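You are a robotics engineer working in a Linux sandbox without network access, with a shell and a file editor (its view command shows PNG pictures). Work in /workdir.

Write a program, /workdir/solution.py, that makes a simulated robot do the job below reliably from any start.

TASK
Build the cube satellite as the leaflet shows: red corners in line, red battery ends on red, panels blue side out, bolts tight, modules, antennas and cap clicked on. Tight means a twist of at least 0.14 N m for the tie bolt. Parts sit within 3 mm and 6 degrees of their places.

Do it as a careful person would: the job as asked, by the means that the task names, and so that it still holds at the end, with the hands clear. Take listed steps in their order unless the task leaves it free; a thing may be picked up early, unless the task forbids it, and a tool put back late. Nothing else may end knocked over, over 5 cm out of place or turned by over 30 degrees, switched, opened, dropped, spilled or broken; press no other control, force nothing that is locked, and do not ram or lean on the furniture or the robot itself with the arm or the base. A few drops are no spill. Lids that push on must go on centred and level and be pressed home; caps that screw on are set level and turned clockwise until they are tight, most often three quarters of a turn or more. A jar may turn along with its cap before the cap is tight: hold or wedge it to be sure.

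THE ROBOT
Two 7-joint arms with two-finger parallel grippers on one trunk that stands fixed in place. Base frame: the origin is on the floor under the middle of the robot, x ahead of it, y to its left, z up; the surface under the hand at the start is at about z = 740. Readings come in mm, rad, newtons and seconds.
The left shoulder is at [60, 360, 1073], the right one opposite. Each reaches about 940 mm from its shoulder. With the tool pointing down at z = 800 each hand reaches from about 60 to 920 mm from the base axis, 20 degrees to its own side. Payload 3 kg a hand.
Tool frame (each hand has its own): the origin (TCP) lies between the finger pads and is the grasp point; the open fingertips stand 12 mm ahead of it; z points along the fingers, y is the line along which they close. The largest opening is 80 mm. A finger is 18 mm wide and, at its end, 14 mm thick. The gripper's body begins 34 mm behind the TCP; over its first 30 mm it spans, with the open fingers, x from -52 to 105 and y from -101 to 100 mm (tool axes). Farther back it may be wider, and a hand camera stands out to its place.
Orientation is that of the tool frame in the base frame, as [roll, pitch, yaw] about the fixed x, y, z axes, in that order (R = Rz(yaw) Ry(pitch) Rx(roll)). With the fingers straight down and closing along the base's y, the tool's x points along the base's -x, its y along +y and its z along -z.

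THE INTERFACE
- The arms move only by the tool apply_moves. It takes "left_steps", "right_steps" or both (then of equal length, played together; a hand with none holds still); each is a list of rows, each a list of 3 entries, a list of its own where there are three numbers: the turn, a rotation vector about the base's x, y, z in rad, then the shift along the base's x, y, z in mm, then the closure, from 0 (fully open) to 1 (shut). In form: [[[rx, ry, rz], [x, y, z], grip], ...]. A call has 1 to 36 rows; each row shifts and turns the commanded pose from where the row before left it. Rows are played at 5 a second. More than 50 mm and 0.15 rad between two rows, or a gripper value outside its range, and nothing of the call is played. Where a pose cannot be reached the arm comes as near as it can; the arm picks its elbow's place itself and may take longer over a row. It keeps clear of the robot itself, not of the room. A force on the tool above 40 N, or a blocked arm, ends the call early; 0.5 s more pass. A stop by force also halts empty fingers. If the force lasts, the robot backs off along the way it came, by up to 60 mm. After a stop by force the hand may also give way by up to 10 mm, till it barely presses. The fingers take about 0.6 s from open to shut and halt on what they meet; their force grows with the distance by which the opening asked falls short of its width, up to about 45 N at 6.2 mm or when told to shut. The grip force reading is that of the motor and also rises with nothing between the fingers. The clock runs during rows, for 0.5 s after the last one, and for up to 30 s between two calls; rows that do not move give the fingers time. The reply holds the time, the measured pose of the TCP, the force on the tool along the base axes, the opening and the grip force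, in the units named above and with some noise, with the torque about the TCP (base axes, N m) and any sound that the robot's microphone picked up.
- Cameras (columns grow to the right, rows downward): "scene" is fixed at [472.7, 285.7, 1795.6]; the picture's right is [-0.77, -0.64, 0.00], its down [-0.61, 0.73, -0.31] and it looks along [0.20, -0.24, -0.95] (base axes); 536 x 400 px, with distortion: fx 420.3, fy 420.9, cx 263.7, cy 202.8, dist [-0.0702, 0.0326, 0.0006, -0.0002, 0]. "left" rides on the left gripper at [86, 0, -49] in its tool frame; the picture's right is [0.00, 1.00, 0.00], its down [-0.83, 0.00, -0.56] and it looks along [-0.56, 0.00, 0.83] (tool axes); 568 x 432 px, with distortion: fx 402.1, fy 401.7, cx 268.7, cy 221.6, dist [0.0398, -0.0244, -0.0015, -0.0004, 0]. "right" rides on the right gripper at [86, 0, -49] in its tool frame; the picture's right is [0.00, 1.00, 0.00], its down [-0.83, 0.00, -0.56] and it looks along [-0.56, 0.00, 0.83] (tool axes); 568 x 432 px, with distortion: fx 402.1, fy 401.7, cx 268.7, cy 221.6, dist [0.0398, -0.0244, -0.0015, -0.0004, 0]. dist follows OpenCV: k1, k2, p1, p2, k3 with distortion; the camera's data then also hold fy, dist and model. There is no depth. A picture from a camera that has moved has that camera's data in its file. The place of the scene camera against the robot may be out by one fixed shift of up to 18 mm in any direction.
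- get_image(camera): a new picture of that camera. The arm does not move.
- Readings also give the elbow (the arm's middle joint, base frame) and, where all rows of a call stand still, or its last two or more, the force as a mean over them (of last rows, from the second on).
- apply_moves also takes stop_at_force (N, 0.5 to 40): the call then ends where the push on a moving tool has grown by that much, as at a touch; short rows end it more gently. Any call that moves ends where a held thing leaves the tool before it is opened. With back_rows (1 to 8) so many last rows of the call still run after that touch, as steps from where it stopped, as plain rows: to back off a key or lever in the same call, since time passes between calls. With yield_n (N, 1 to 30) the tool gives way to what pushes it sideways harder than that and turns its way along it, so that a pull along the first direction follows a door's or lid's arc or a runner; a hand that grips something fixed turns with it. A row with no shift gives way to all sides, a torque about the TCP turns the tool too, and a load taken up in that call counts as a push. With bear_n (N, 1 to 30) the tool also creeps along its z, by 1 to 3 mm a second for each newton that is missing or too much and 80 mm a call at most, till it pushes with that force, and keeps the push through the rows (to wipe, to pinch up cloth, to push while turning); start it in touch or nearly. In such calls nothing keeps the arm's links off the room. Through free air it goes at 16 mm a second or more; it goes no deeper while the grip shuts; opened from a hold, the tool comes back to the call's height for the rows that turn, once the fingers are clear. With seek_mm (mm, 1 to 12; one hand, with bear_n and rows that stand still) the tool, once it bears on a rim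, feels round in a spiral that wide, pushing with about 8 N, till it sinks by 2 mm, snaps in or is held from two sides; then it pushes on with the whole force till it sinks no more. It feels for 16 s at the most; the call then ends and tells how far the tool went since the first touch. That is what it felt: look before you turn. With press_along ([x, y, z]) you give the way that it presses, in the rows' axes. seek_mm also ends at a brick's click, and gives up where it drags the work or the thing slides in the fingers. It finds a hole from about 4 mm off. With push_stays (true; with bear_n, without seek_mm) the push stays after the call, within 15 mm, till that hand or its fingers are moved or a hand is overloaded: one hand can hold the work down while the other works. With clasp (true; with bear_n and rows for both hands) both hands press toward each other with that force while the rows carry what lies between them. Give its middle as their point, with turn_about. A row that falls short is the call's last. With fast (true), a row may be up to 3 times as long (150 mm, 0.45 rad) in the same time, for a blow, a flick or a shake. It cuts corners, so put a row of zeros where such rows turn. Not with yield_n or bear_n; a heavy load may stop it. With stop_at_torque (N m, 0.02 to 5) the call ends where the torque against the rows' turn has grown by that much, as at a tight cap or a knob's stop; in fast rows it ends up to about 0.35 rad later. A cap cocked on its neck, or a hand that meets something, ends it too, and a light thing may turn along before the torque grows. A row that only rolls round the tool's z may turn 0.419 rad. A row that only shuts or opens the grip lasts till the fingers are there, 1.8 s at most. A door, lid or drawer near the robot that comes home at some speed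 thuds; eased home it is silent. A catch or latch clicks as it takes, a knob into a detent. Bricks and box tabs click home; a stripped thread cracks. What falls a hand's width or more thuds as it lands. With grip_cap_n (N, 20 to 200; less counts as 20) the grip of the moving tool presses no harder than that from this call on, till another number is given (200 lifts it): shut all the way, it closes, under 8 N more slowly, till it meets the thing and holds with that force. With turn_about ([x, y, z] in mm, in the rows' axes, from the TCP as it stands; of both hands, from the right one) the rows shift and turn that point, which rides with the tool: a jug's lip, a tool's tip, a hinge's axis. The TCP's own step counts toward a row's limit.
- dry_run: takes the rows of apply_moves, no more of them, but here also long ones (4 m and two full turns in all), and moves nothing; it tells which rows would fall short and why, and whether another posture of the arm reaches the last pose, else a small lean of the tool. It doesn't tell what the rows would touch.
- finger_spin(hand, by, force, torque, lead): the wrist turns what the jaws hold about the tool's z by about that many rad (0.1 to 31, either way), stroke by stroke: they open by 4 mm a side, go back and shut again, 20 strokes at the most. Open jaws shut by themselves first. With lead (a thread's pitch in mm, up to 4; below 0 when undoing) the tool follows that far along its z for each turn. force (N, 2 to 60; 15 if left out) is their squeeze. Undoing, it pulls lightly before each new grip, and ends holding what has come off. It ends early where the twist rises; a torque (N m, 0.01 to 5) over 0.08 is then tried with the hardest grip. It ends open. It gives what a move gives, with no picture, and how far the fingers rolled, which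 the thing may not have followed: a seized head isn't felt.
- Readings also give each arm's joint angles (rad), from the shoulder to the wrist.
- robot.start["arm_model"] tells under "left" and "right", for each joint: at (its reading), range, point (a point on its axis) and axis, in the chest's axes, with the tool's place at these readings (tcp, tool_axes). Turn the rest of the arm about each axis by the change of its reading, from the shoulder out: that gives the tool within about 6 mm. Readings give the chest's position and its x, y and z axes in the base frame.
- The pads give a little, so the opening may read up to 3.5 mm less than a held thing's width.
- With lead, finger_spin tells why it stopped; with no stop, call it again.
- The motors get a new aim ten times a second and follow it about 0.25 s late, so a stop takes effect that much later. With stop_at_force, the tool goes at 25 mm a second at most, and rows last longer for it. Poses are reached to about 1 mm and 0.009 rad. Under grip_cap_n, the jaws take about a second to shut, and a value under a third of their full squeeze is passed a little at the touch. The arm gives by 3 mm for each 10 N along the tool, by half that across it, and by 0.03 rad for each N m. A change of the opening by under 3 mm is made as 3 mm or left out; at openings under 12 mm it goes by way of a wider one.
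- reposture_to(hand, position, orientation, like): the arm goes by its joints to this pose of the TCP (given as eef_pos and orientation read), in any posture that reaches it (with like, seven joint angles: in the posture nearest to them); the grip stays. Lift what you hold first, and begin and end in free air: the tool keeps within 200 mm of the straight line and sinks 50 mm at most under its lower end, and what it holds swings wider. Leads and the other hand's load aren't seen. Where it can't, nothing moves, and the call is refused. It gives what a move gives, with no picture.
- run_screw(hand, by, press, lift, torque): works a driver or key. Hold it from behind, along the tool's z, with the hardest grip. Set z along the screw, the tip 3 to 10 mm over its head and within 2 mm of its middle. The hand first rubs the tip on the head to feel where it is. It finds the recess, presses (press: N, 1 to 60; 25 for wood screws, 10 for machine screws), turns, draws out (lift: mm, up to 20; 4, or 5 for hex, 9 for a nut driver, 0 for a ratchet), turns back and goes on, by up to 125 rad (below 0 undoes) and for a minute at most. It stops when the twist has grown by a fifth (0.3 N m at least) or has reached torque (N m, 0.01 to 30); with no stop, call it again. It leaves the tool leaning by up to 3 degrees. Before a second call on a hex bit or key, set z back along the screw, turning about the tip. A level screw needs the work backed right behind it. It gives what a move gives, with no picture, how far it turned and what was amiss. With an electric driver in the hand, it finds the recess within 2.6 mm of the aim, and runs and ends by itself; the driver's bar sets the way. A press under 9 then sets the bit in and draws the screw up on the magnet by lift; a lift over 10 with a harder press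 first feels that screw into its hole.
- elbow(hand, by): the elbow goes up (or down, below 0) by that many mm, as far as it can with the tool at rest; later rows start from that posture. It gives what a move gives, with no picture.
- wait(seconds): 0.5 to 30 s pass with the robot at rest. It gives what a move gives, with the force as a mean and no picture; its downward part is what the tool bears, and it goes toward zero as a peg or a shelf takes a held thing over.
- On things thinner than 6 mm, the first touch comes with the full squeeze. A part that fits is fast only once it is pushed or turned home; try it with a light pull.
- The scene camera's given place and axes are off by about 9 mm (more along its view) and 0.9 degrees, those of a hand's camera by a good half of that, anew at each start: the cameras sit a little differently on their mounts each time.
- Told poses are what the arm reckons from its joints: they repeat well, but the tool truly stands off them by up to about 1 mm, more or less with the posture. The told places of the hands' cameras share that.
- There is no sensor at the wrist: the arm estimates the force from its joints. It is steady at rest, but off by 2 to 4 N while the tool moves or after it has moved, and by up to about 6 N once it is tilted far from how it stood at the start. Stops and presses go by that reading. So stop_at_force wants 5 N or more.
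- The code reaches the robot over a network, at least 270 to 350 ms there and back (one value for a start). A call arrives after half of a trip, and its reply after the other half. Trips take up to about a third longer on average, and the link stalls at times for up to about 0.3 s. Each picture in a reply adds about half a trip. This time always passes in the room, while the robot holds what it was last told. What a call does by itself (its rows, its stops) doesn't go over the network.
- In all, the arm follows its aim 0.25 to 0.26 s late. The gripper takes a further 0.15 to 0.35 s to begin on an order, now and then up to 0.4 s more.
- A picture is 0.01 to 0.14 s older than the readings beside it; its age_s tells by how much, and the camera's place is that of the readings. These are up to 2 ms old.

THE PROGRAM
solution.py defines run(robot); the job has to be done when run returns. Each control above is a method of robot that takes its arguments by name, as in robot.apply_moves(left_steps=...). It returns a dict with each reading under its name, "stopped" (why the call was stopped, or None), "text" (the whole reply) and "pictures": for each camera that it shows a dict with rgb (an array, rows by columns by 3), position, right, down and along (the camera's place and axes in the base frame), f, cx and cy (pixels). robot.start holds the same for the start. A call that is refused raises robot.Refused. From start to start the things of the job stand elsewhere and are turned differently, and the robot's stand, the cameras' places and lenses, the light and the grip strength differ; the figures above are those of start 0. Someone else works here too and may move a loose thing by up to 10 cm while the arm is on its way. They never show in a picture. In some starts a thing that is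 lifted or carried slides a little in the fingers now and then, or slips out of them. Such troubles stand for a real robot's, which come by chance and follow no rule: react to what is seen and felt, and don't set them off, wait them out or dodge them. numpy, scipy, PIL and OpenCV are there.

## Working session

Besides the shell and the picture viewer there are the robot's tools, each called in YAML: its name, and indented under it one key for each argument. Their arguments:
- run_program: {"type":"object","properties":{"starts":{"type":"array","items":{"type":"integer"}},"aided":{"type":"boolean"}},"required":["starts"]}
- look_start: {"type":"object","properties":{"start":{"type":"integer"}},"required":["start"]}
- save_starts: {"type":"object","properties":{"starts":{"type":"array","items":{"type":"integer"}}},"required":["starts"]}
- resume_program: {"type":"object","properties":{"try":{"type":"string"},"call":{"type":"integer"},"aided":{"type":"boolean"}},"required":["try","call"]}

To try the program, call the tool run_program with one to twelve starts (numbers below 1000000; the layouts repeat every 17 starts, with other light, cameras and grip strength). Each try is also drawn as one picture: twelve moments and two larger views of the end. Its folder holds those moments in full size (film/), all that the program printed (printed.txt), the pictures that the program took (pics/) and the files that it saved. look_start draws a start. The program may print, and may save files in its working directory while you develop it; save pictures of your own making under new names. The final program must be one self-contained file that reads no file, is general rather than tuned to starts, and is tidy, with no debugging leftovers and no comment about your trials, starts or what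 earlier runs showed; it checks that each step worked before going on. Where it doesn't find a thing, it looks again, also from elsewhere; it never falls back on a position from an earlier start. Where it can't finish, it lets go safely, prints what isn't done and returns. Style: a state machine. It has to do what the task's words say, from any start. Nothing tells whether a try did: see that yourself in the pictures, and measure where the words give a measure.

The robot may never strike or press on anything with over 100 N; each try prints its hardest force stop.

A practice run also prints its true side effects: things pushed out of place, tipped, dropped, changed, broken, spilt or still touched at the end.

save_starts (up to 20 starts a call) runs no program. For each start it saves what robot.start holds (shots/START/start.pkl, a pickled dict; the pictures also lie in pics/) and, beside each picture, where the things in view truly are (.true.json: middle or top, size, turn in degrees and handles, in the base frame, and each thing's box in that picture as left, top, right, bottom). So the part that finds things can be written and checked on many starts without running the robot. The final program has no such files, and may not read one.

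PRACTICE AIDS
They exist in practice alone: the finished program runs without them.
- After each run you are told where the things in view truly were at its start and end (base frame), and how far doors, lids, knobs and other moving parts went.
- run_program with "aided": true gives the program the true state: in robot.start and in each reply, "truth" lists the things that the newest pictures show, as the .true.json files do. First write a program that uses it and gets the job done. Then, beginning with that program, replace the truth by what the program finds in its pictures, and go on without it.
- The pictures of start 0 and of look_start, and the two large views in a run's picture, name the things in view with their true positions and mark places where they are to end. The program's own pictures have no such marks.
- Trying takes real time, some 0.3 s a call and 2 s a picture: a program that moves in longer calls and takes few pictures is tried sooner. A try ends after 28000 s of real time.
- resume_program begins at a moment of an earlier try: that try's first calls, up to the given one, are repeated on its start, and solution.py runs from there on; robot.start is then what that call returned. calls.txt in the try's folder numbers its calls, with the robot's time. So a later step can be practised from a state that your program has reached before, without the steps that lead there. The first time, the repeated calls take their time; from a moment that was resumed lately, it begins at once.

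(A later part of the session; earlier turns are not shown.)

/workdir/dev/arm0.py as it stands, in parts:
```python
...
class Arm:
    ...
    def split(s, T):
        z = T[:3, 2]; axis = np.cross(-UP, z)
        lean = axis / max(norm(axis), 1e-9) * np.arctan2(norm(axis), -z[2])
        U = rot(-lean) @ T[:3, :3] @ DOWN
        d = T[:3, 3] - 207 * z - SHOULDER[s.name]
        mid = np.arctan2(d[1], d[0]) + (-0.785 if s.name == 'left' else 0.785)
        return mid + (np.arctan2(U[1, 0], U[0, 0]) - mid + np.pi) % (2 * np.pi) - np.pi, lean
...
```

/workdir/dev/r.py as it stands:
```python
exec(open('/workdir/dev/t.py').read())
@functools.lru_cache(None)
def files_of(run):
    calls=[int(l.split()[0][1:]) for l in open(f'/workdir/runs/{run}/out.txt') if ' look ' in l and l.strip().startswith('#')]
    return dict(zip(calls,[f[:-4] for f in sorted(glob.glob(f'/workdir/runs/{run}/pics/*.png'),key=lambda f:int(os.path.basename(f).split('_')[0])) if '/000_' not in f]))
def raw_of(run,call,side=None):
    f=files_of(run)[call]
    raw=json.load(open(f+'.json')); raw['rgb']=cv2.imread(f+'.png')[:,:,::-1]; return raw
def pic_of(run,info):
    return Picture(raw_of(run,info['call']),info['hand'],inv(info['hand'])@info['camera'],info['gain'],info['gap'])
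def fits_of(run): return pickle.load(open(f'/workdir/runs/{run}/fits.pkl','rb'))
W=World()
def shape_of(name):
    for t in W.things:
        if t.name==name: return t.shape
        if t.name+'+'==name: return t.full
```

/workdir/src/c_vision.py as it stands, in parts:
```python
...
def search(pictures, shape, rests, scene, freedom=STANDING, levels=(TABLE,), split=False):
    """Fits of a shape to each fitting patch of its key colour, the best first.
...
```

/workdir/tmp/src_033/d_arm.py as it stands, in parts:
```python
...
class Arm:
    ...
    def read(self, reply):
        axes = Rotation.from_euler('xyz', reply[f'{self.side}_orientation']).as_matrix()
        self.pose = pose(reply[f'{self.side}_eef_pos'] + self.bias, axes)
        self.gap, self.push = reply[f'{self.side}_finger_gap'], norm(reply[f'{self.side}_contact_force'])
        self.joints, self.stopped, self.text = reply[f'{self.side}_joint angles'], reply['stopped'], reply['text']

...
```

```bash
cd /workdir; cat src/b_shapes.py
```

```text
# ------------------------------------------------------------------ shapes

Solid = namedtuple('Solid', 'middle half is_round colour')
PAINT = 0.3


def box(x, y, z, colour='grey'):
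    """Each size is a pair of bounds, or one number for plus and minus it."""
    bounds = np.array([(-s, s) if np.isscalar(s) else sorted(s) for s in (x, y, z)])
    return Solid(bounds.mean(1), (bounds[:, 1] - bounds[:, 0]) / 2, False, colour)


def rod(x, y, radius, z, colour='grey'):
    return box((x - radius, x + radius), (y - radius, y + radius), z, colour)._replace(is_round=True)


def coat(level):
    """The bounds of paint on a face."""
    return level - np.sign(level) * PAINT, level + np.sign(level) * 0.02


def moved(solids, by):
    return [solid._replace(middle=solid.middle + by) for solid in solids]


def spread(half, spacing):
    count = max(1, round(2 * half / spacing))
    return (2 * np.arange(count) + 1 - count) * half / count


def edges_of(solid, spacing):
    """Yields point, direction, the two faces' normals and a sideways radius."""
    middle, half = solid.middle, solid.half
    if solid.is_round:
        for angle in spread(np.pi, min(0.7, spacing / half[0])):
            out = np.array([np.cos(angle), np.sin(angle), 0])
            for end in (UP, -UP):
                yield middle + out * half[0] + end * half[2], np.cross(UP, out), end, out, 0
        for z, side in itertools.product(spread(half[2], spacing), (1, -1)):
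            if half[2] > 1:
                yield middle + UP * z, UP, X, -X, side * half[0]
        return
    for k, a, b in itertools.product(range(3), (1, -1), (1, -1)):
        along, one, other = np.roll(np.eye(3), -k, axis=0)
        for s in spread(half[k], spacing) if half[k] > 0.9 else ():
            yield middle + along * s + (a * one + b * other) * half, along, a * one, b * other, 0


def faces_of(solid, spacing):
    """Yields point and normal."""
    middle, half = solid.middle, solid.half
    if solid.is_round:
        for angle, z in itertools.product(spread(np.pi, min(1, spacing / half[0])),
                                          spread(half[2], spacing)):
            out = np.array([np.cos(angle), np.sin(angle), 0])
            if half[2] > 1:
                yield middle + out * half[0] + UP * z, out
    for k, sign in itertools.product([2] if solid.is_round else range(3), (1, -1)):
        out, one, other = np.roll(np.eye(3), -k, axis=0)
        for a, b in itertools.product(spread(half @ one, spacing), spread(half @ other, spacing)):
            fits = np.hypot(a, b) < 0.85 * half[0] if solid.is_round else True
            if fits and min(half @ one, half @ other) > 0.7:
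                yield middle + sign * out * half + a * one + b * other, sign * out


class Body:
    """Solids that rays can meet."""

    def __init__(self, solids):
        self.solids = solids
        self.middle, self.half, self.is_round, self.colour = map(np.array, zip(*solids))
        low, high = (self.middle - self.half).min(0), (self.middle + self.half).max(0)
        self.centre, self.radius = (low + high) / 2, norm(high - low) / 2

    def first_hit(self, origins, rays, grow=0.0):
        """For each ray, at how many of its lengths its line enters a solid."""
        rays = np.atleast_2d(rays) + 1e-7
        origins = np.atleast_2d(origins)
        half = np.maximum(self.half + np.reshape(grow, (-1, 1)), 0)
        start = [origins[:, k, None] - self.middle[:, k] for k in range(3)]
        near, far = -np.inf, np.inf
        for k in range(3):
            middle, width = -start[k] / rays[:, k, None], half[:, k] / abs(rays[:, k, None])
            near, far = np.maximum(near, middle - width), np.minimum(far, middle + width)
        k = self.is_round
        if k.any():
            x, y, dx, dy = start[0][:, k], start[1][:, k], rays[:, :1], rays[:, 1:2]
            a, b = dx * dx + dy * dy, x * dx + y * dy
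            root = np.sqrt(np.maximum(b * b - a * (x * x + y * y - half[k, 0] ** 2), 0))
            near[:, k] = np.maximum(near[:, k], (-b - root) / a)
            far[:, k] = np.minimum(far[:, k], (-b + root) / a)
        return np.where(near < far, near, np.inf).min(1)

    def lowest(self, where):
        """The height of the body's lowest point at a pose."""
        rise = abs(where[2, :3])
        round_drop = self.half[:, 2] * rise[2] + self.half[:, 0] * norm(rise[:2])
        return (placed(where, self.middle)[:, 2] - np.where(self.is_round, round_drop, self.half @ rise)).min()

    def colour_at(self, points):
        """The colour of the last solid around each point; '' in the air."""
        offset = abs(points[:, None] - self.middle)
        inside = (offset < self.half).all(2)
        inside &= ~self.is_round | (norm(offset[..., :2], axis=2) < self.half[:, 0])
        last = len(self.solids) - 1 - inside[:, ::-1].argmax(1)
        return np.where(inside.any(1), self.colour[last], '')


class Shape(Body):
    """A body with points along its edges and on its faces.

    A search starts from patches of the key colour, of about the given area,
    that show at one of the anchors. A fit with the merit sure counts as found.
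    """

    def __init__(self, solids, spacing, key=None, area=0, anchors=((0, 0, 0),), sure=1.0):
        super().__init__(solids)
        self.key, self.area, self.anchors, self.sure = key, area, np.array(anchors, float), sure
        rows = [row for solid in solids for row in edges_of(solid, spacing)]
        point, along, one, other, side = map(np.array, zip(*rows))
        air, left, right, core = (self.colour_at(point + 0.1 * (a * one + b * other))
                                  for a, b in ((1, 1), (1, -1), (-1, 1), (-1, -1)))
        smooth = ((air == left) & (right == core)) | ((air == right) & (left == core))
        keep = (((air == '') | (left == '') | (right == '')) & ~smooth) | (side != 0)
        self.edge, self.along, self.side = point[keep], along[keep], side[keep]
        self.flanks = (np.where(((left != '') & (right == '') & (side == 0))[:, None], other, one)[keep],
                       np.where(((left == '') & (right != '') & (side == 0))[:, None], one, other)[keep])
        rows = [row for solid in solids for row in faces_of(solid, 1.6 * spacing)]
        point, normal = map(np.array, zip(*rows))
        keep = self.colour_at(point + 0.1 * normal) == ''
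        self.skin = np.vstack([self.edge[self.side == 0], point[keep]])
        colour = self.colour_at(point - 0.1 * normal)
        keep &= np.isin(colour, [*HUES, 'dark', 'plain'])
        self.face, self.normal, self.face_colour = point[keep], normal[keep], colour[keep]

    def outline(self, where, eye):
        """The edge points that face the eye, and their directions."""
        views = unit(placed(inv(where), eye) - self.edge)
        across = np.cross(self.along, views)
        facing = np.maximum(*((flank * views).sum(1) for flank in self.flanks)) > 0.08
        shown = (facing | (self.side != 0)) & (norm(across, axis=1) > 0.2)
        points = self.edge + self.side[:, None] * unit(across)
        return placed(where, points[shown]), self.along[shown] @ where[:3, :3].T


# Hue in degrees, its tolerance and the least saturation of each colour.
HUES = {'red': (353, 17, 0.35), 'orange': (19, 10, 0.5), 'yellow': (45, 15, 0.4),
        'green': (140, 28, 0.27), 'teal': (184, 17, 0.35), 'blue': (219, 16, 0.42),
        'purple': (268, 21, 0.3)}
CORNERS = [(1, 1), (1, -1), (-1, -1), (-1, 1)]
STOREY, SLOT, HOLE, PEG = 28.0, 46.4, 43.0, 37.0
PITCH, THREAD = 0.8, 5.0


def plate(height):
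    """The square plate with four holes and a red corner, as on the jig and the top."""
    red = [box(x, y, (0, height + 0.02), 'red') for x, y in (
        ((-50.02, -39), (22, 39)), ((-39, -24), (26, 50.02)))]
    holes = [rod(HOLE * a, HOLE * b, 2.6, coat(height), 'dark') for a, b in CORNERS]
    return [box(50, 50, (0, height))] + red + holes


def deck(colour):
    solids = [box(44.5, 36, (1, 2.6), colour), box(36, 44.5, (1, 2.6), colour)]
    for a, b in CORNERS:
        paint = 'red' if (a, b) == (-1, 1) else 'grey'
        solids += [box((36 * a, 50 * a), (36 * b, 50 * b), (0, STOREY), paint),
                   rod(HOLE * a, HOLE * b, 2.85, coat(STOREY), 'dark')]
        for low, high in ((48, 50), (42.5, 44.7)):
            solids += [box((33 * a, 36 * a), (low * b, high * b), (0, STOREY), paint),
                       box((low * a, high * a), (33 * b, 36 * b), (0, STOREY), paint)]
    for y in (39, -39):
        solids += [rod(8, y, 4.5, (2, STOREY), 'brass'), rod(8, y, 2, (STOREY, 32))]
    return solids


def filled(holder, part, slots, area):
    """The shape of a holder with a part in each slot, in the parts' axes."""
    axes = slots[0][:3, :3]
    points = [slot[:3, 3] @ axes for slot in slots]
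    solids = [solid._replace(middle=solid.middle @ axes, half=abs(solid.half @ axes)) for solid in holder.solids]
    solids += [solid for point in points for solid in moved(part.solids, point)]
    return Shape(solids, 4, part.key, area, points + part.anchors[0], 1.1)


@functools.lru_cache(maxsize=None)
def stacked(base, *storeys):
    """One shape for a base and the storeys on it."""
    solids = [solid for k, storey in enumerate(storeys) for solid in moved(storey.solids, k * STOREY * UP)]
    return Shape(base.solids + solids, 4) if storeys else base


def battery_deck():
    solids = deck('yellow') + [box(5.9, 20, (2, 24), 'dark')]
    for a in (1, -1):
        solids += [box((20.5 * a, 38.5 * a), (-33, -8.7), coat(2.6), 'red'),
                   box((24 * a, 35 * a), (-35.5, -33.5), (2, 16), 'red'),
                   box((24 * a, 35 * a), (33.5, 35.5), (2, 16))]
        solids += [box((x * a - 1, x * a + 1), (y - 3.3, y + 3.3), (2, 11), 'dark')
                   for x in (19.3, 39.7) for y in (24, -24)]
    return Shape(solids, 4, 'yellow', 5000)


def socket_deck(colour):
    rim = [box((-37.35, -34.6), 18.35, (2, 9)), box((-17.4, -14.65), 18.35, (2, 9)),
           box((-37.35, -14.65), (15.6, 18.35), (2, 9)), box((-37.35, -14.65), (-18.35, -15.6), (2, 9))]
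    return Shape(deck(colour) + rim + [box((2, 22), 18, (2, 23))], 4, colour, 5000)


def module(colour):
    solids = [box(7, 14, (0, 2), colour), box(8, 15, (1.4, 20.7), colour), box(5, 11, (20, 21), 'plain')]
    return Shape(solids, 2, colour, 700, [(0, 0, 10)])


BOLT_SOLIDS = [rod(0, 0, 2.42, (0.7, 12), 'thread'), rod(0, 0, 2.42, (12, 101)), rod(0, 0, 9.7, (100.3, 111.3), 'dark')]
ANTENNA_SOLIDS = [rod(0, 0, 6.7, (1, 21), 'yellow'), rod(0, 0, 5, (0, 24), 'yellow'),
                  rod(0, 0, 2, (24, 76.5), 'dark')]
PANEL_SOLIDS = [box(1.1, 35.5, (2.5, 80.3)), box(1.1, 33, (0, 82.8)),
                box(coat(-1.1), 32, (4, 79), 'gold'), box(coat(-1.12), 27.7, (7.6, 39.9), 'dark'),
                box(coat(-1.12), 27.7, (42.8, 75.2), 'dark')]
BOLT_SLOTS = [at(0, y, 4) for y in (66, 22, -22, -66)]
ANTENNA_SLOTS = [at(0, y, 4) for y in (20, -20)]
PANEL_SLOTS = [at(x, y, 4) for x in (-24, 24) for y in (46, -46)]
CELL_SLOTS = [at(x, 0, 15, roll=90) for x in (-21, 21)]


class Catalogue:
    """The shapes of the parts and their holders."""

    def __init__(self):
        self.jig = Shape(
            [box(69.8, 77.6, (-22, -11), 'dark'), box(13.8, 69.5, (-12, -3.4))] + moved(plate(12), -12 * UP),
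            4, 'red', 500, [(-34, 35, 0)])
        self.jig.marks = [(50 * a, 50 * b, 0) for a, b in CORNERS]
        self.pads = Shape([box((8.5, 8.75), (40 * side, 49.35 * side), (-5.5, 9.7), 'dark') for side in (1, -1)], 0.7)
        self.pads.marks = [(8.75, 49.35 * side, 9.7) for side in (1, -1)]
        self.yellow = battery_deck()
        self.green, self.blue = socket_deck('green'), socket_deck('blue')
        self.top = Shape(
            plate(6) + [rod(0, 0, 11.8, (6, 20.8), 'dark')]
            + [rod(x, 0, 3, (6, 13.3), 'yellow') for x in (PEG, -PEG)]
            + [rod(8, y, 2.45, coat(6), 'dark') for y in (39, -39)], 3, 'red', 500, [(-34, 35, 6)])
        self.orange, self.purple = module('orange'), module('purple')
        self.cell = Shape([rod(0, 0, 9, (-32.2, 20), 'teal'), rod(0, 0, 9, (20, 31.5), 'red')],
                          2.5, 'teal', 950, [(0, 0, -6)])
        self.cap = Shape([rod(0, 0, 14.9, (0, 16), 'red'), rod(0, 0, 12.4, (-0.02, PAINT), 'hollow')],
                         2, 'red', 850, [(0, 0, 8)], 1.15)
        self.bolt = Shape(BOLT_SOLIDS, 2.5, 'dark', 400, [(0, 0, 106)])
        self.antenna = Shape(ANTENNA_SOLIDS, 2, 'yellow', 250, [(0, 0, 12)])
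        self.panel = Shape(PANEL_SOLIDS, 3, 'dark', 3000, [(0, 0, 41.5)], 1.1)
        self.cradle = Shape([box(38, 36, (0, 4.5))] + [
            box((x - 1.5, x + 1.5), (y - 2.5, y + 2.5), (4, 12))
            for x in (-32, -10, 10, 32) for y in (21, -21)], 4)
        self.bolt_block = Shape([box(14, 82, (0, 44.4))], 5)
        self.antenna_stand = Shape([box(14, 34, (0, 4.5))], 3)
        self.panel_rack = Shape([box(35, 90, (0, 4))] + [
            solid for slot in PANEL_SLOTS for solid in moved(
                [box(5.3, 40, (0, 16)), box(1.5, 36.5, coat(16), 'slot')], slot[:3, 3])], 5)
```

```bash
cd /workdir; ls runs/033_start106 runs/033_start106/film; python3 dev/lg.py 033_start106 "row 14" 25 | cut -c1-260; cat dev/lg.py dev/snap.py dev/pc.py dev/hooks.py dev/drop.txt dev/build.py
```

```text
runs/033_start106:
calls.txt
film
film.png
fits.pkl
looks.pkl
out.txt
pics
printed.txt
snaps.pkl
solution.py

runs/033_start106/film:
00_0s.png
01_47s.png
02_95s.png
03_133s.png
04_196s.png
05_273s.png
06_380s.png
07_529s.png
08_806s.png
09_980s.png
10_1171s.png
11_1354s.png
 #206 r n14 f27 (749.6 102.2 856.7 y15 l-14) gap 0.0 gf 23 F [0, -2, 5] q [ 0.6 1.1 0.1 1. -0.2 0.8 0.4] heard: snap TOUCH row 14
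475 CHECK t430 tries 0.5 purple module
 #209 look r (747.6 101.5 901.3 y15 l-14)
 [199] track None (771.0 100.8 762.4 y0.1 t0.0) e0.81 c0.66 n893 d[-0.1 0.2 0.4]
 [204] track purple module (745.0 100.3 822.0 y0.2 t0.4) e0.98 c1.00 n98 d[-0.1 0. 0.2]
 rests (745.1 100.3 821.7 y0.0 t0.0) vs seat [ 0. -0.3 0.2] 0.0 fast True
 snap 209
481 CHOOSE t430 tries 0.5 purple module
482 ACCEPT t430 tries 0.5 purple module
 snap 209
484 CHOOSE t430 tries 0 purple module
 plan panel (821.6 -215.2 744.2 y0.2 t0.1) right cost 4.0 w 2 pick (821.6 -217.2 819.1 y-90 l36) put (769.0 147.0 872.9 y180 l36) to (771.1 147.0 762.0 y-90.0 t0.0) FINAL
486 APPROACH t430 tries 0 panel
 #212 look r (821.4 -217.9 863.9 y-90 l36)
 [205] track panel rack (845.7 -169.9 740.1 y0.1 t0.1) e0.65 c0.50 n256 d[ 0.3 -0.8 -0. ]
 [206] track panel (821.6 -214.9 744.2 y0.2 t1.9) e0.97 c0.50 n36 d[-0. 0.3 -0. ]
491 PICK t437 tries 0 panel
 held (822.0 -215.4 752.1 y0.2 t1.7) in hand [-18.14 -0.02 28.05] feeler 0
497 CARRY t444 tries 0 panel
500 ALIGN t455 tries 0 panel
 #219 look r (767.6 147.2 937.6 y-180 l36)
 #221 look r (769.0 146.5 929.8 y-180 l36)
 [207] track panel inhand d[ 0. -0. -0.] a[ 0.2 -0. 0.3] e0.43 n44
 [208] track None (771.4 100.5 762.2 y0.1 t0.0) e0.94 c0.74 n480 d[ 0.3 -0.1 0.2]
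 held (770.5 146.0 855.0 y-89.6 t0.4) in hand [-18.17 0.07 28.08] feeler 0
import sys,re
# lg.py run from_pattern [n] [-v]: condensed log
run,pat=sys.argv[1:3]; n=int(sys.argv[3]) if len(sys.argv)>3 else 60; v='-v' in sys.argv
L=open(f'/workdir/runs/{run}/out.txt' if not run.startswith('tmp') else f'/workdir/{run}/out.txt').read().split('\n')
i=int(pat) if pat.isdigit() else next(i for i,l in enumerate(L) if re.search(pat,l)); out=[]
for k,l in enumerate(L[i:],i):
    l=re.sub(r'stops so far: \d+, the hardest at \d+ N ?','',l); l=re.sub(r'stopped in row (\d+) \(\w+ hand\): the force on the tool changed.*',r'TOUCH row \1',l); l=re.sub(r' cpu\d+ rt\d+','',l); l=re.sub(r' \d+\.\ds$','',l)
    if not v and (l.strip().startswith('#') and not re.search('TOUCH|heard|stopped|spin|twist|reach|look',l)): continue
    if l[:1].isupper(): l='%d %s'%(k,l)
    out.append(re.sub(r' +',' ',l)[:190])
    if len(out)>=n: break
print('\n'.join(out))
"""snap.py RUN call ['extra DEV items']: build for resume"""
import sys,pickle,os
S=pickle.load(open(f'/workdir/runs/{sys.argv[1]}/snaps.pkl','rb')); c=int(sys.argv[2])
if c not in S: print(sorted(S)); sys.exit()
open('/workdir/tmp/dev.txt','w').write('import pickle\nDEV = dict(snap=%r, %s)\n'%(pickle.dumps(S[c]),sys.argv[3] if len(sys.argv)>3 else ''))
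os.system('python3 /workdir/dev/build.py @/workdir/tmp/dev.txt')
"""pc.py RUN call...: raw pictures side by side"""
exec(open('/workdir/dev/r.py').read())
run=sys.argv[1]; ims=[np.ascontiguousarray(raw_of(run,int(c))['rgb'][::-1,::-1]) for c in sys.argv[2:]]
show(ims,min(len(ims),2))


# ---- development hooks
import pickle, time, traceback, sys
np.set_printoptions(precision=2, suppress=True, linewidth=220)
OUT = open(DEV.get('out', 'out.txt'), 'w'); T00 = time.time(); NOW = dict(t=0, call=0, truth=[], job=None); FITS = []; LOOKS = []
def P(*a): print(*a, file=OUT, flush=True)
def ps(T): return 'None' if T is None else '(%.1f %.1f %.1f y%.1f t%.1f)' % (*T[:3, 3], yaw_of(T), tilt_of(T))
def hs(T): return '(%.1f %.1f %.1f y%.0f l%.0f)' % (*T[:3, 3], np.degrees(np.arctan2(-T[1, 0] - T[0, 1], T[1, 1] - T[0, 0])), (180 - tilt_of(T)) * -np.sign(T[2, 0] * -1 or 1))
def name_of(shape):
    w = NOW['job'].world
    for t in w.things:
        if t.shape is shape: return t.name
        if getattr(t, 'full', None) is shape: return t.name + '+'
class Spy:
    def __init__(s, robot): s.robot, s.start, s.Refused = robot, robot.start, robot.Refused
    def __getattr__(s, name):
        def f(**kw):
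            NOW['call'] += 1
            r = getattr(s.robot, name)(**kw)
            NOW['t'] = r.get('time', NOW['t']) or NOW['t']
            t = r.get('truth')
            if t: NOW['truth'] = t.get('things', []) if isinstance(t, dict) else t
            extra = [l[:150] for l in r['text'].split('\n') if not l.startswith(('left_', 'right_', 'time', 'chest')) and 'joints allow' not in l and l.strip()]
            if name in ('apply_moves', 'finger_spin'):
                h = kw.get('hand') or ('left' if 'left_steps' in kw else 'right')
                T = pose(r[h + '_eef_pos'] + NOW['job'].hands.arms[h == 'right'].bias, Rotation.from_euler('xyz', r[h + '_orientation']).as_matrix())
                P('      #%d %s n%d%s %s gap %.1f gf %.0f F %s' % (NOW['call'], h[0], len(kw.get(h + '_steps', [])), ' f%g' % kw['stop_at_force'] if 'stop_at_force' in kw else '', hs(T), r[h + '_finger_gap'], r[h + '_gripper_force'], np.round(r[h + '_contact_force']).astype(int).tolist()), *(['q', np.round(r[h + '_joint angles'], 1)] if len(kw.get(h + '_steps', [])) > 12 else []), *extra)
            elif name == 'reposture_to': P('      #%d REPOSTURE' % NOW['call'], r[kw['hand'] + '_joint angles']); NOW.setdefault('mishaps', []).append('unwind')
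            elif name == 'dry_run' and 'every row' not in r['text']: P('      #%d dry' % NOW['call'], r['text'][:200])
            return r
        return f
_look = Arm.look
def look(s):
    p = _look(s); p.info = dict(call=NOW['call'], side=s.side, hand=p.hand, gain=s.gain, gap=s.gap)
    LOOKS.append(dict(p.info, camera=p.camera)); P('      #%d look %s %s' % (NOW['call'], s.side[0], hs(p.hand))); return p
Arm.look = look
DEPTH = [0]
def logged(name):
    inner = globals()[name]
    def f(pictures, shape, where, scene, *a, **kw):
        DEPTH[0] += 1; t = time.process_time()
        try: r = inner(pictures, shape, where, scene, *a, **kw)
        finally: DEPTH[0] -= 1
        if not DEPTH[0] and pictures:
            fits = r if name == 'search' else [r]
            if name != 'refine' or DEV.get('refine'):
                for g in fits[:2]: P('    [%d] %s %s %s e%.2f c%.2f n%d%s %.1fs' % (len(FITS), name, name_of(shape), ps(g.pose), g.edges, g.colour, g.count, '' if name == 'search' else ' d%s' % (g.pose[:3, 3] - where[:3, 3]).round(1), time.process_time() - t))
            FITS.append(dict(f=name, pics=[dict(getattr(p, 'info', {}), camera=p.camera) for p in pictures], shape=name_of(shape), where=where, scene=[(name_of(s), T) for s, T in scene], a=a, kw=kw, fits=[tuple(g) for g in fits[:3]]))
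        return r
    globals()[name] = f
for _n in ('track', 'search', 'refine'): logged(_n)
_in_fingers = in_fingers
def in_fingers(pictures, shape, expected, scene):
    DEPTH[0] += 1; t = time.process_time(); r = _in_fingers(pictures, shape, expected, scene); DEPTH[0] -= 1
    g = judge(pictures, shape, r, []); h = pictures[0].hand; c = unit(h[:3, 1] * (1, 1, 0)); fr = pose(h[:3, 3], np.transpose([np.cross(c, UP), c, UP])); L = inv(fr) @ r @ inv(expected) @ fr
    P('    [%d] track %s inhand d%s a%s e%.2f n%d %.1fs' % (len(FITS), name_of(shape), L[:3, 3].round(1), np.degrees(turn_of(L[:3, :3])).round(1), g.edges, g.count, time.process_time() - t))
    FITS.append(dict(f='track', pics=[dict(p.info, camera=p.camera, hand=p.hand) for p in pictures], shape=name_of(shape), where=expected, scene=[], fits=[tuple(g)])); return r
SNAPS = {}; AK = 'mount bias gain parked aim opening shoulder home first_joints'.split()
def snapshot(s):
    w = s.world
    return pickle.loads(pickle.dumps(dict(call=NOW['call'], area=w.area, things=[(t.pose, t.last_seen, w.places.index(t.place) if t.place else None, t.fast, t.turned) for t in w.things], todo=[w.places.index(p) for p in s.todo],
                arms=[{k: getattr(a, k) for k in AK} for a in s.hands.arms], arm=s.hands.arms.index(s.hands.arm))))
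def restore(s, d):
    w = s.world; w.calibrated = True; w.area = d.get('area'); NOW['call'] = d['call']; s.todo = [w.places[i] for i in d['todo']]; s.hands.arm = s.hands.arms[d['arm']]
    for t, (t.pose, t.last_seen, i, t.fast, t.turned) in ((t, v) for t, v in zip(w.things, d['things'])): t.place = None if i is None else w.places[i]
    for a, v in zip(s.hands.arms, d['arms']): a.__dict__.update(v); a.read(a.robot.start); a.aim = a.pose
    if w.area is None: w.mark_area()
    if DEV.get('only'): s.todo = [w.places[i] for i in DEV['only']]
    if DEV.get('rehost'): DEV['rehost'](s)
    s.find_jig = s.choose
_step = Job.step
def step(s, state):
    P('%s t%.0f cpu%.0f rt%.0f tries %g' % (state.__name__.upper(), NOW['t'], time.process_time(), time.time() - T00, s.tries), s.part.name if s.part else '')
    if state == s.tighten and DEV.get('notight'):
        for b in s.loose_bolts: b.fast = True; b.seen_at(shifted(b.pose, 4 * UP))
        return s.choose
    before = s.mishap; nxt = _step(s, state); n = state.__name__
    if s.mishap is not before: P('  !! MISHAP', type(s.mishap).__name__, s.mishap); NOW.setdefault('mishaps', []).append('%s:%s' % (s.part.name if s.part else '', str(s.mishap)[:45]))
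    if n == 'calibrate':
        for a in s.hands.arms: P('  mount', a.side, a.mount[:3, 3] - MOUNT[:3, 3], 1000 * turn_of(MOUNT[:3, :3].T @ a.mount[:3, :3]), 'jig', ps(s.world.jig.pose), 'bias', a.bias)
    if n == 'take_stock':
        for t in s.world.things: P('  ', t.name, ps(t.pose))
        if DEV.get('only'):
            s.todo = [p for i, p in enumerate(s.world.places) if i in DEV['only']]
            if DEV.get('rehost'): DEV['rehost'](s)
    if nxt == s.approach: m = s.move; P('  plan', s.part.name, ps(s.part.pose), m.arm.side, 'cost %.1f' % m.cost, 'w', m.grip.width, 'pick', hs(m.hand), 'put', hs(m.place.above(m.place.release) @ m.spin @ inv(s.part.pose) @ m.hand), 'to', ps(m.place.pose), 'FINAL' if m.place in s.todo else 'RELAY')
    if n in ('pick', 'align') and s.held is not None: P('  held', ps(s.arm.pose @ s.held), 'in hand', (s.held @ np.append(s.part.shape.centre, 1))[:3], 'feeler', s.feeler)
    if n == 'seat': P('  seat ->', getattr(nxt, '__name__', None))
    if n == 'lower' and s.held is not None:
        P('  lowered', 'BLOCKED' if nxt != s.release else 'in', 'h %.1f' % (s.arm.pose[2, 3] - s.hand_at(0)[2, 3]))
        if nxt != s.release: b = NOW.setdefault('blocked', {}); k = s.part.name.split()[0]; b[k] = b.get(k, 0) + 1
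    if n in ('check', 'locate', 'tighten') and s.part.pose is not None:
        pl = s.part.place or (s.move.place if s.move else None)
        P('  rests', ps(s.part.pose), *(('vs seat', *[np.round(v, 1) for v in s.part.kind.apart(s.part.pose, pl.pose)]) if pl else ()), 'fast', s.part.fast)
    if n in ('approach', 'align', 'check', 'locate') and s.part.last_seen is not None:
        c = s.part.last_seen if s.held is None else placed(s.arm.pose @ s.held, s.part.shape.centre)
        l = [t for t in NOW['truth'] if s.part.name.split()[0] in t['name']]
        if l: t = min(l, key=lambda t: norm(t['centre'] - c)); P('  truth', t['centre'], t['yaw'], t['tilt'], 'mine', c.round(1))
    if n in ('choose', 'finish') and DEV.get('save', True): pickle.dump(FITS, open('fits.pkl', 'wb')); pickle.dump(SNAPS, open('snaps.pkl', 'wb'))
    if nxt == s.choose and s.held is None: SNAPS[NOW['call']] = snapshot(s); P('  snap', NOW['call'])
    if DEV.get('after'): nxt = DEV['after'](s, n, nxt)
    return nxt
Job.step = step
def run(robot):
    spy = Spy(robot)
    if 'snap' in DEV:
        spy.start = dict(robot.wait(seconds=0.5), pictures={h: dict(rgb=np.ones((2, 2, 3))) for h in ('left', 'right')}, arm_model={h: dict(point=[[0, 0, 0]]) for h in ('left', 'right')}); spy.start['chest position'] = [0, 0, 0]
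    job = NOW['job'] = Job(spy)
    if 'snap' in DEV: restore(job, pickle.loads(DEV['snap'])); NOW['call'] += 1
    try: job.run()
    except Exception: P(traceback.format_exc()); print('CRASH', traceback.format_exc()[-300:])
    if DEV.get('save', True): pickle.dump(FITS, open('fits.pkl', 'wb'))
    if DEV.get('save', True): pickle.dump(dict(looks=LOOKS, things=[(t.name, t.pose) for t in job.world.things]), open('looks.pkl', 'wb'))
    print('t%.0f rt%.0f' % (NOW['t'], time.time() - T00), 'blocked', NOW.get('blocked'), '| mishaps', dict(__import__('collections').Counter(NOW.get('mishaps', []))))
def forced(s, n, nxt):
    if n == 'give_up' and s.todo and s.todo[0].kind.name.split()[-1] in ('cell', 'module', 'cap', 'antenna'):
        NOW.setdefault('mishaps', []).append('SKIPPED ' + s.todo[0].kind.name); s.todo.pop(0); s.tries = 0; s.held = None; s.part.place = s.world.places[1]
        return s.choose
    if n == 'pick' and nxt == s.bring and not getattr(s.part, 'dropped', 0):
        s.part.dropped = 1; arm = s.arm
        rng = NOW.setdefault('rng', np.random.default_rng(int(abs(arm.mount[0, 3]) * 1e4)))
        if rng.random() > dict(cell=.5, antenna=.25).get(s.part.name, .85): return nxt
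        where = arm.aim @ s.held; load = (s.part.shape, s.held); g = s.world.ground()
        front = s.world.jig.pose[:2, 3] - (140, 0); f = rng.uniform(.35, 1.); up = rng.choice([0, 0, 40, 80]); lean = rng.choice([0, 1]) * (s.part.name != 'cell') * 38
        goal = where[:2, 3] + f * (front - where[:2, 3]) + (up * .7 * (f > .8), 0)
        hand = shifted(arm.aim, np.append(goal - where[:2, 3], TABLE + 24 + up - s.part.shape.lowest(where)))
        if lean: hand = min((hand @ at(pitch=k * lean) for k in (1, -1)), key=lambda h: float(arm.strain(h)))
        hand = shifted(hand, UP * max(g.headroom(hand, 60, load), 0))
        if not np.isfinite(arm.strain(hand)): return nxt
        P('  FORCED DROP f%.2f up%d lean%d' % (f, up, lean))
        rows = arm.rows(g.route(arm, hand, load), 20)[:36]
        for r in rows[-4:]: r[2] = 1 - (s.move.grip.width + 12) / OPEN
        arm.call('apply_moves', **{arm.side + '_steps': rows}); arm.aim = arm.pose; arm.jaws(s.move.grip.width + 12)
        s.mishap = Slip('forced'); s.tries += 1; arm.opening = 0; NOW.setdefault('mishaps', []).append('forced ' + s.part.name.split()[0])
        return s.recover
    return nxt
DEV = dict(notight=True, after=forced)
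"""build.py [final | 'DEV dict source' | @file]"""
import glob,sys
src=''.join(open(f).read() for f in sorted(glob.glob('/workdir/src/[a-y]_*.py')))
arg=sys.argv[1] if len(sys.argv)>1 else '{}'
if arg!='final': src+='\n\n'+(open(arg[1:]).read() if arg[0]=='@' else 'DEV = '+arg)+'\n'+open('/workdir/dev/hooks.py').read()
compile(src,'solution.py','exec'); open('/workdir/solution.py','w').write(src); print(len(src.splitlines()),'lines')
```

```bash
cd /workdir; n=$(grep -n "MISHAP Slip" runs/033_start106/out.txt | head -1 | cut -d: -f1); python3 dev/lg.py 033_start106 $((n-26)) 75 -v | cut -c1-220; echo; n=$(grep -n "MISHAP Slip" runs/032_start29/out.txt | head -1 | cut -d: -f1); python3 dev/lg.py 032_start29 $((n-22)) 45 -v | cut -c1-220
```

```text
518 SEAT t470 tries 0.5 panel
 #228 r n29 (633.9 -550.4 1002.1 y0 l-0) gap 13.9 gf 0 F [0, -1, 2] q [-0.3 0.2 -0.1 1.9 0. 1. -0.3]
 #229 l n17 (760.0 152.0 906.6 y-0 l-0) gap 0.0 gf 23 F [0, -1, 0] q [ 0.2 0.7 0.1 1.4 -0.1 1. 0.3]
 #230 l n20 f8 (760.7 151.3 857.4 y-0 l-0) gap 0.0 gf 23 F [-1, -2, 1] q [ 0.2 0.8 0.1 1.4 -0.1 0.9 0.3] TOUCH row 20
 #231 l n4 (760.8 151.5 902.0 y-0 l-0) gap 0.0 gf 24 F [0, 0, -1]
 #232 l n3 (760.8 151.4 902.0 y-0 l-0) gap 50.3 gf 0 F [0, 0, -1]
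 seat -> accept
525 ACCEPT t491 tries 0.5 panel
 snap 232
527 CHOOSE t491 tries 0 panel
 plan panel (821.2 -123.2 744.1 y0.2 t0.1) right cost 10.2 w 70.4 pick (820.9 -123.1 818.6 y-180 l6) put (822.0 -215.1 818.7 y0 l6) to (821.6 -215.2 744.2 y-179.8 t0.1) RELAY
529 APPROACH t491 tries 0 panel
 #233 l n17 (635.2 550.8 1002.2 y0 l-0) gap 50.3 gf 0 F [0, -1, 1] q [-0.3 0.2 -0.1 1.9 0. 1. -0.3]
 #235 r n26 (821.8 -123.5 862.8 y-180 l6) gap 77.2 gf 0 F [0, -1, 2] q [ 0.1 1.1 0.4 1. -0.5 1. -2.6]
 #236 look r (821.8 -123.5 862.8 y-180 l6)
 [209] track panel rack (846.1 -169.8 740.2 y0.1 t0.1) e0.89 c0.50 n327 d[ 0.7 -0.6 0.1]
 [210] track panel (821.2 -123.2 744.1 y0.2 t1.9) e0.94 c0.50 n98 d[-0. 0. -0.]
535 PICK t502 tries 0 panel
 #237 r n2 (819.4 -123.2 855.0 y180 l8) gap 77.2 gf 0 F [1, 0, 3]
 #238 r n9 f7 (819.4 -123.5 818.2 y180 l8) gap 77.2 gf 0 F [2, -3, 2]
 #239 r n3 (819.5 -123.8 818.3 y-179 l8) gap 70.4 gf 29 F [2, -3, 2]
 #240 r n2 (819.9 -123.6 826.3 y-179 l8) gap 70.4 gf 30 F [1, -3, 1]
 held (822.2 -123.7 752.2 y0.5 t1.8) in hand [-3.48 -0. 32.61] feeler 0
541 CARRY t510 tries 0 panel
 #241 r n29 (820.0 -165.2 909.1 y99 l2) gap 50.7 gf 0 F [1, -2, 0] q [ 0.1 1. 0.2 1. -0.2 1.1 -1.4] stopped in row 14 (right hand): the held thing left the tool; the commanded pose is now th
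 !! MISHAP Slip stopped in row 14 (right hand): the held thing left the tool; the commanded pose is now the measured one
544 RECOVER t514 tries 1 panel
 #242 r n4 (820.0 -165.5 934.3 y99 l2) gap 0.0 gf 21 F [2, 0, 1]
 snap 242
547 CHOOSE t516 tries 1 panel
548 LOCATE t516 tries 1 panel
 #243 r n14 (781.7 -170.1 919.1 y14 l4) gap 80.1 gf 0 F [0, -2, 1] q [ 0.2 0.8 0. 1.2 -0. 1.2 0. ]
 #244 look r (781.7 -170.1 919.1 y14 l4)
 #245 r n11 (811.2 -200.3 920.1 y80 l4) gap 80.1 gf 0 F [1, -2, 1]
 #246 look r (811.2 -200.3 920.1 y80 l4)
 #247 r n20 (796.9 -130.7 920.4 y-51 l4) gap 80.1 gf 0 F [2, -3, 2] q [ 0.4 0.9 -0.1 1. 0.2 1.2 1.1]
 #248 look r (796.9 -130.7 920.4 y-51 l4)
 [211] search panel (872.2 -215.2 740.0 y0.1 t0.0) e0.76 c0.50 n111
 [211] search panel (872.8 -123.5 739.9 y-2.4 t0.1) e0.69 c0.50 n156
 [212] track panel (718.1 -137.4 743.8 y-0.0 t20.5) e0.68 c0.50 n160 d[ 4.2 -11.6 3.8]
 [214] track panel (718.3 -131.7 737.8 y0.0 t13.1) e0.71 c0.50 n154 d[ 4.6 -6.1 -2.1]
 [216] track panel (675.4 26.8 739.4 y-88.8 t0.2) e0.92 c0.50 n13 d[-1.9 -2.1 -0.6]
 [218] search panel (872.1 -123.2 739.9 y-0.1 t0.1) e0.79 c0.50 n123
 [218] search panel (872.3 -123.3 740.0 y178.8 t0.1) e0.76 c0.50 n136
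 [219] track panel (693.5 4.1 739.8 y3.9 t1.5) e0.76 c0.50 n29 d[-0. -0.6 -0.3]
 [221] track panel (778.2 25.4 741.3 y-84.6 t1.5) e0.63 c0.50 n38 d[-0.4 -1.3 1.3]
 [223] track panel (944.5 37.4 737.9 y-177.0 t16.6) e0.54 c0.50 n76 d[ 7.5 -7.2 -2.2]
 [225] search panel (868.7 -215.7 745.0 y0.1 t3.8) e0.94 c0.98 n307
 [225] search panel (868.7 -215.5 744.6 y0.2 t3.9) e0.93 c1.00 n294
 [226] track panel (717.9 -54.8 790.4 y-3.4 t7.6) e0.80 c0.50 n65 d[-0.2 10.6 -0.5]
 [228] track panel (780.1 2.0 756.1 y87.7 t35.1) e0.42 c0.90 n531 d[-0. -1. 0.8]
 [230] track panel (979.3 -47.8 742.6 y-92.3 t8.7) e0.61 c0.50 n108 d[-0.1 0. -0. ]
 #249 r n13 (602.3 -147.0 967.6 y21 l10) gap 80.1 gf 0 F [1, -2, 2] q [ 0.3 0.3 0.1 1.9 -0. 1.1 0. ]
 #250 look r (602.3 -147.0 967.6 y21 l10)
 [232] search panel (717.5 -138.2 739.7 y-0.2 t33.9) e0.96 c0.50 n108
 [232] search panel (843.6 -251.2 734.0 y-50.9 t37.3) e0.89 c0.50 n53
 #251 r n5 (679.9 -132.9 937.8 y20 l12) gap 80.1 gf 0 F [0, -3, 2]
 #252 look r (679.9 -132.9 937.8 y20 l12)
 #253 r n12 (693.1 -146.1 937.7 y85 l12) gap 80.1 gf 0 F [0, -3, 3]
 #254 look r (693.1 -146.1 937.7 y85 l12)
 #255 r n21 (685.5 -115.0 938.4 y-45 l12) gap 80.1 gf 0 F [1, -3, 1] q [ 0.4 0.6 -0. 1.6 0.2 1.1 1. ]
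 #256 look r (685.5 -115.0 938.4 y-45 l12)
 [233] search panel (870.4 -123.5 739.9 y-175.1 t0.0) e0.87 c0.50 n30
 [233] search panel (862.6 -119.9 740.0 y-1.2 t0.1) e0.60 c0.86 n394
 [234] track panel (734.4 26.6 745.9 y88.6 t22.4) e0.48 c0.96 n425 d[ 9.7 12.9 5.9]
 [236] track panel (839.4 -211.5 739.0 y-163.3 t2.3) e0.53 c0.50 n104 d[-2.3 0.5 -1.1]
 [238] track panel (835.2 -179.0 731.8 y-139.1 t26.0) e0.55 c0.50 n341 d[ 8.5 11.9 -8.2]
 [240] search panel (870.4 -123.5 739.9 y-175.1 t0.0) e0.87 c0.50 n30
 [240] search panel (857.8 -215.3 739.9 y171.0 t0.2) e0.86 c0.50 n57
 [241] track panel (864.1 -218.1 737.9 y173.0 t1.3) e0.96 c0.50 n23 d[ 6.4 -2.8 -2. ]
 [243] track panel (759.9 -24.7 740.1 y131.0 t0.3) e0.44 c0.88 n221 d[-0.3 -0.1 0.2]
 [245] track panel (734.4 26.6 745.9 y88.6 t22.4) e0.48 c0.96 n425 d[ 9.7 12.9 5.9]
 [247] search panel (733.7 27.5 742.6 y89.9 t26.0) e0.54 c0.96 n432
 [247] search panel (726.5 25.7 749.2 y91.0 t20.3) e0.46 c0.95 n543
 [248] track panel (733.6 27.3 742.7 y90.0 t25.8) e0.55 c0.96 n435 d[-0. -0.3 0.1]

 snap 232
551 CHOOSE t478 tries 0.5 blue deck
552 ACCEPT t478 tries 0.5 blue deck
 snap 232
554 CHOOSE t478 tries 0 blue deck
555 MAKE_ROOM t478 tries 0 purple module
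 plan purple module (684.9 -237.5 740.1 y-35.1 t0.0) right cost 4.3 w 34 pick (683.1 -237.5 762.9 y180 l30) put (596.0 93.8 762.8 y-10 l30) to (594.2 94.1 740.0 y135.0 t0.0) RELAY
557 APPROACH t478 tries 0 purple module
 #233 l n19 (635.1 549.7 1003.2 y0 l-0) gap 26.6 gf 0 F [1, 1, 0] q [-0.3 0.2 0. 1.9 0. 1. -0.3]
 #235 r n29 (683.5 -236.7 808.0 y-180 l30) gap 42.0 gf 0 F [0, 1, 0] q [ 0.4 0.7 -0.3 2.1 -0.8 -0.2 -2.1]
 #236 look r (683.5 -236.7 808.0 y-180 l30)
 [191] track purple module (684.7 -237.2 741.0 y-35.7 t0.0) e0.92 c0.91 n131 d[-0.2 0.3 0.8]
 truth [684.0, -237.0, 750.0] -126.0 0 mine [ 684.7 -237.2 751.5]
563 PICK t493 tries 0 purple module
 #237 r n2 (683.5 -237.0 801.4 y179 l30) gap 42.0 gf 0 F [0, 3, 1]
 #238 r n9 f7 (683.6 -237.4 763.7 y180 l30) gap 42.0 gf 0 F [0, 2, 2]
 #239 r n3 (683.8 -236.9 763.5 y180 l30) gap 32.4 gf 34 F [0, 2, 0]
 #240 r n2 (683.8 -236.9 771.6 y180 l30) gap 32.4 gf 34 F [0, 2, 0]
 held (684.6 -237.0 749.1 y-35.6 t0.3) in hand [-5.33 -0. 10.87] feeler 0
569 CARRY t501 tries 0 purple module
 #241 r n34 (655.2 -135.7 823.6 y121 l12) gap 0.0 gf 0 F [0, 1, -1] q [ 0.3 0.6 0. 2. -0.2 0.4 -1.6] stopped in row 11 (right hand): the held thing left the tool; the commanded pose is now t
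 !! MISHAP Slip stopped in row 11 (right hand): the held thing left the tool; the commanded pose is now the measured one
572 RECOVER t504 tries 1 purple module
 #242 r n4 (655.2 -136.0 848.2 y121 l12) gap 0.0 gf 24 F [0, 0, 0]
 snap 242
575 CHOOSE t506 tries 1 purple module
576 LOCATE t506 tries 1 purple module
 #243 r n18 (647.5 -131.1 917.3 y21 l12) gap 79.6 gf 0 F [0, 0, 0] q [ 0.5 0.5 -0.2 1.7 0.1 1.1 -0.1]
 #244 look r (647.5 -131.1 917.3 y21 l12)
 #245 r n12 (652.5 -137.1 917.5 y86 l12) gap 79.6 gf 0 F [0, 0, 0]
 #246 look r (652.5 -137.1 917.5 y86 l12)
 #247 r n21 (650.6 -125.7 917.1 y-44 l12) gap 79.6 gf 0 F [0, 0, -1] q [ 0.6 0.5 -0.3 1.8 0.4 1. 0.9]
 #248 look r (650.6 -125.7 917.1 y-44 l12)
 [192] search purple module (589.5 -143.9 748.0 y2.3 t90.0) e0.84 c0.94 n317
 [193] track purple module (589.6 -144.0 747.5 y-62.6 t88.8) e0.83 c0.98 n317 d[ 0.1 -0.1 -0.5]
 rests (589.5 -143.9 748.0 y2.3 t90.0) vs seat [ -0.5 -247.6 -2.5] 91.9 fast False
 truth [594.0, -153.0, 748.0] -156.0 90 mine [ 593.7 -153.5 748. ]
 snap 248
588 CHOOSE t521 tries 1 purple module
 plan purple module (589.5 -143.9 748.0 y2.3 t90.0) right cost 3.3 w 30 pick (594.8 -156.0 756.9 y114 l-20) put (612.3 252.1 758.6 y-135 l46) to (614.2 254.1 742.8 y45.0 t24.0) RELAY
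590 APPROACH t521 tries 1 purple module
 #250 r n25 (594.1 -156.7 802.2 y114 l-20) gap 43.6 gf 0 F [-1, 0, 0] q [ 0.1 0.6 0.2 2.1 0.4 0.6 -2.1]
 #251 look r (594.1 -156.7 802.2 y114 l-20)
 [195] track purple module (590.2 -144.0 748.8 y6.5 t90.0) e1.00 c1.00 n113 d[ 0.7 -0.1 0.8]
 truth [594.0, -153.0, 748.0] -156.0 90 mine [ 594.4 -153.6 748.8]
```

View /workdir/runs/033_start106/film.png

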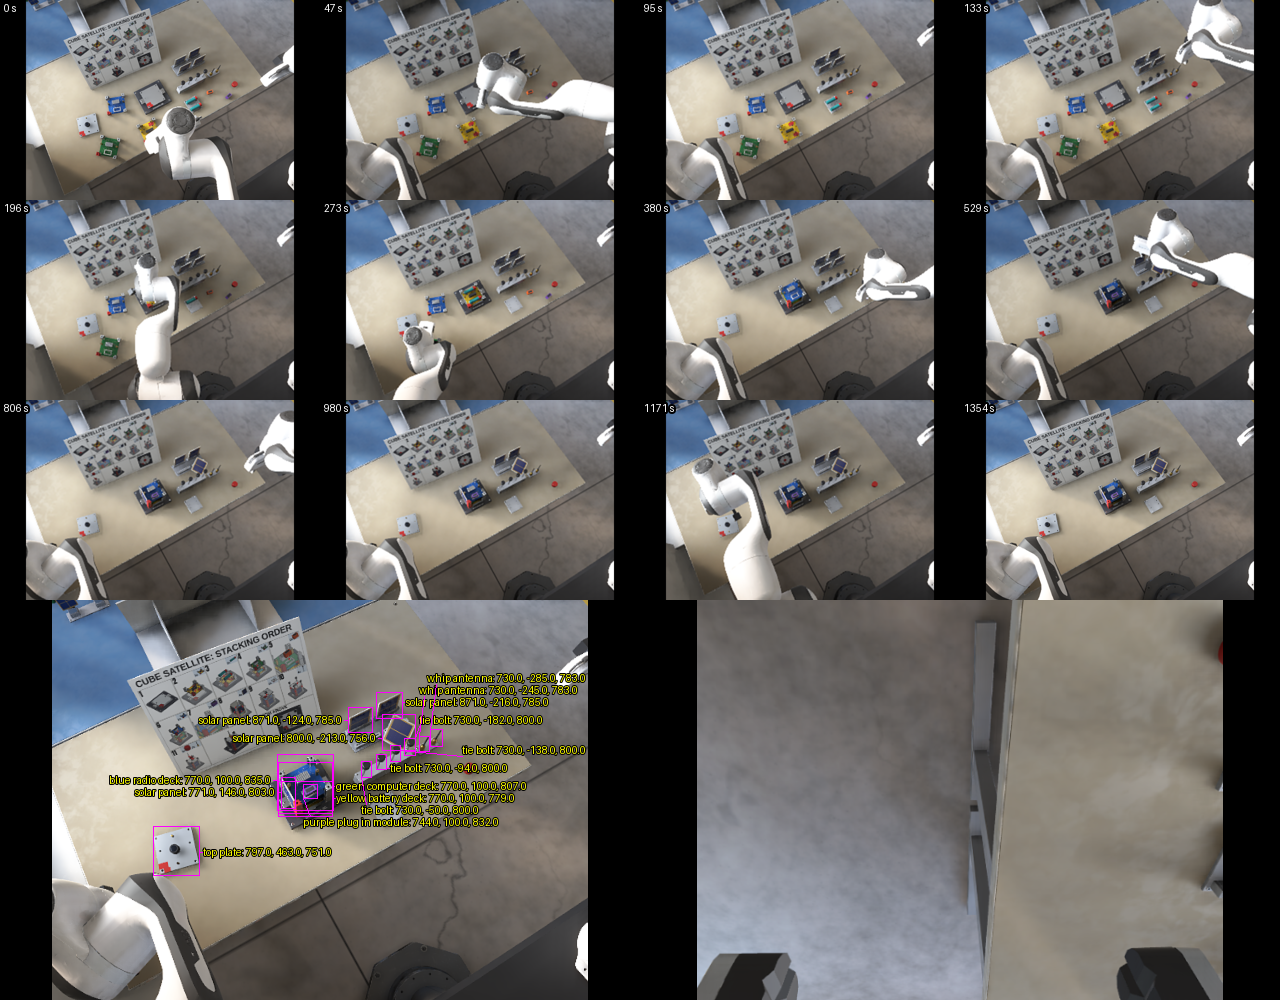

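```bash
cd /workdir; python3 - <<'E'
import glob,re,os
for d in sorted(glob.glob('runs/0[2-3]*')):
    f=d+'/out.txt'
    if not os.path.exists(f): continue
    L=open(f).read().split('\n')
    picks=0; part=''; ev=[]; st=''; t0=0
    for i,l in enumerate(L):
        m=re.match(r'([A-Z_]+) t(\d+).* tries [\d.]+ ?(.*)',l)
        if m:
            st=m[1]; part=m[3]; t=int(m[2])
            if st=='PICK': picks+=1; t0=t
        if 'MISHAP Slip' in l: ev.append('%s@%s#%d(t%d)'%(part,st,picks,t))
        m=re.search(r'inhand d\[(.*?)\] a\[(.*?)\]',l)
        if m:
            dd=[float(x) for x in m[1].split()]; a=[float(x) for x in m[2].split()]
            if max(map(abs,dd))>2.5 or max(map(abs,a))>5: ev.append('slide:%s#%d'%(part,picks))
    if picks>8: print(d[5:],picks,ev)
E
```

```text
023_start5 11 []
023_start6 10 []
026_start7 9 []
027_start3 19 []
027_start5 20 []
027_start6 19 []
027_start7 16 []
030_start1 13 []
030_start12 12 ['slide:orange module#6', 'slide:orange module#6', 'slide:orange module#8', 'slide:orange module#8', 'slide:orange module#10', 'slide:orange module#10', 'slide:orange module#10', 'slide:orange module#12', 'slide:orange module#12', 'slide:orange module#12', 'slide:orange module#12', 'slide:orange module#12']
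030_start13 22 ['orange module@CARRY#6(t311)']
030_start2 14 []
030_start4 21 []
032_start14 27 ['slide:panel#16']
032_start15 40 ['purple module@CARRY#10(t457)']
032_start16 27 []
032_start19 27 []
032_start20 25 []
032_start22 48 []
032_start24 33 []
032_start25 27 []
032_start26 27 []
032_start27 25 ['yellow deck@CARRY#1(t143)']
032_start29 15 ['purple module@CARRY#10(t501)', 'panel@CARRY#15(t712)']
032_start35 41 []
033_start101 22 []
033_start102 21 []
033_start103 21 []
033_start104 23 ['cell@BRING#2(t189)', 'antenna@BRING#22(t1714)']
033_start105 23 ['antenna@BRING#21(t1691)']
033_start106 10 ['panel@CARRY#10(t510)']
033_start107 21 []
033_start108 22 ['top plate@CARRY#14(t742)']
033_start109 22 []
033_start110 25 ['green deck@CARRY#5(t270)', 'purple module@BRING#9(t440)', 'slide:top plate#18', 'slide:top plate#18']
033_start111 23 []
033_start112 22 []
```

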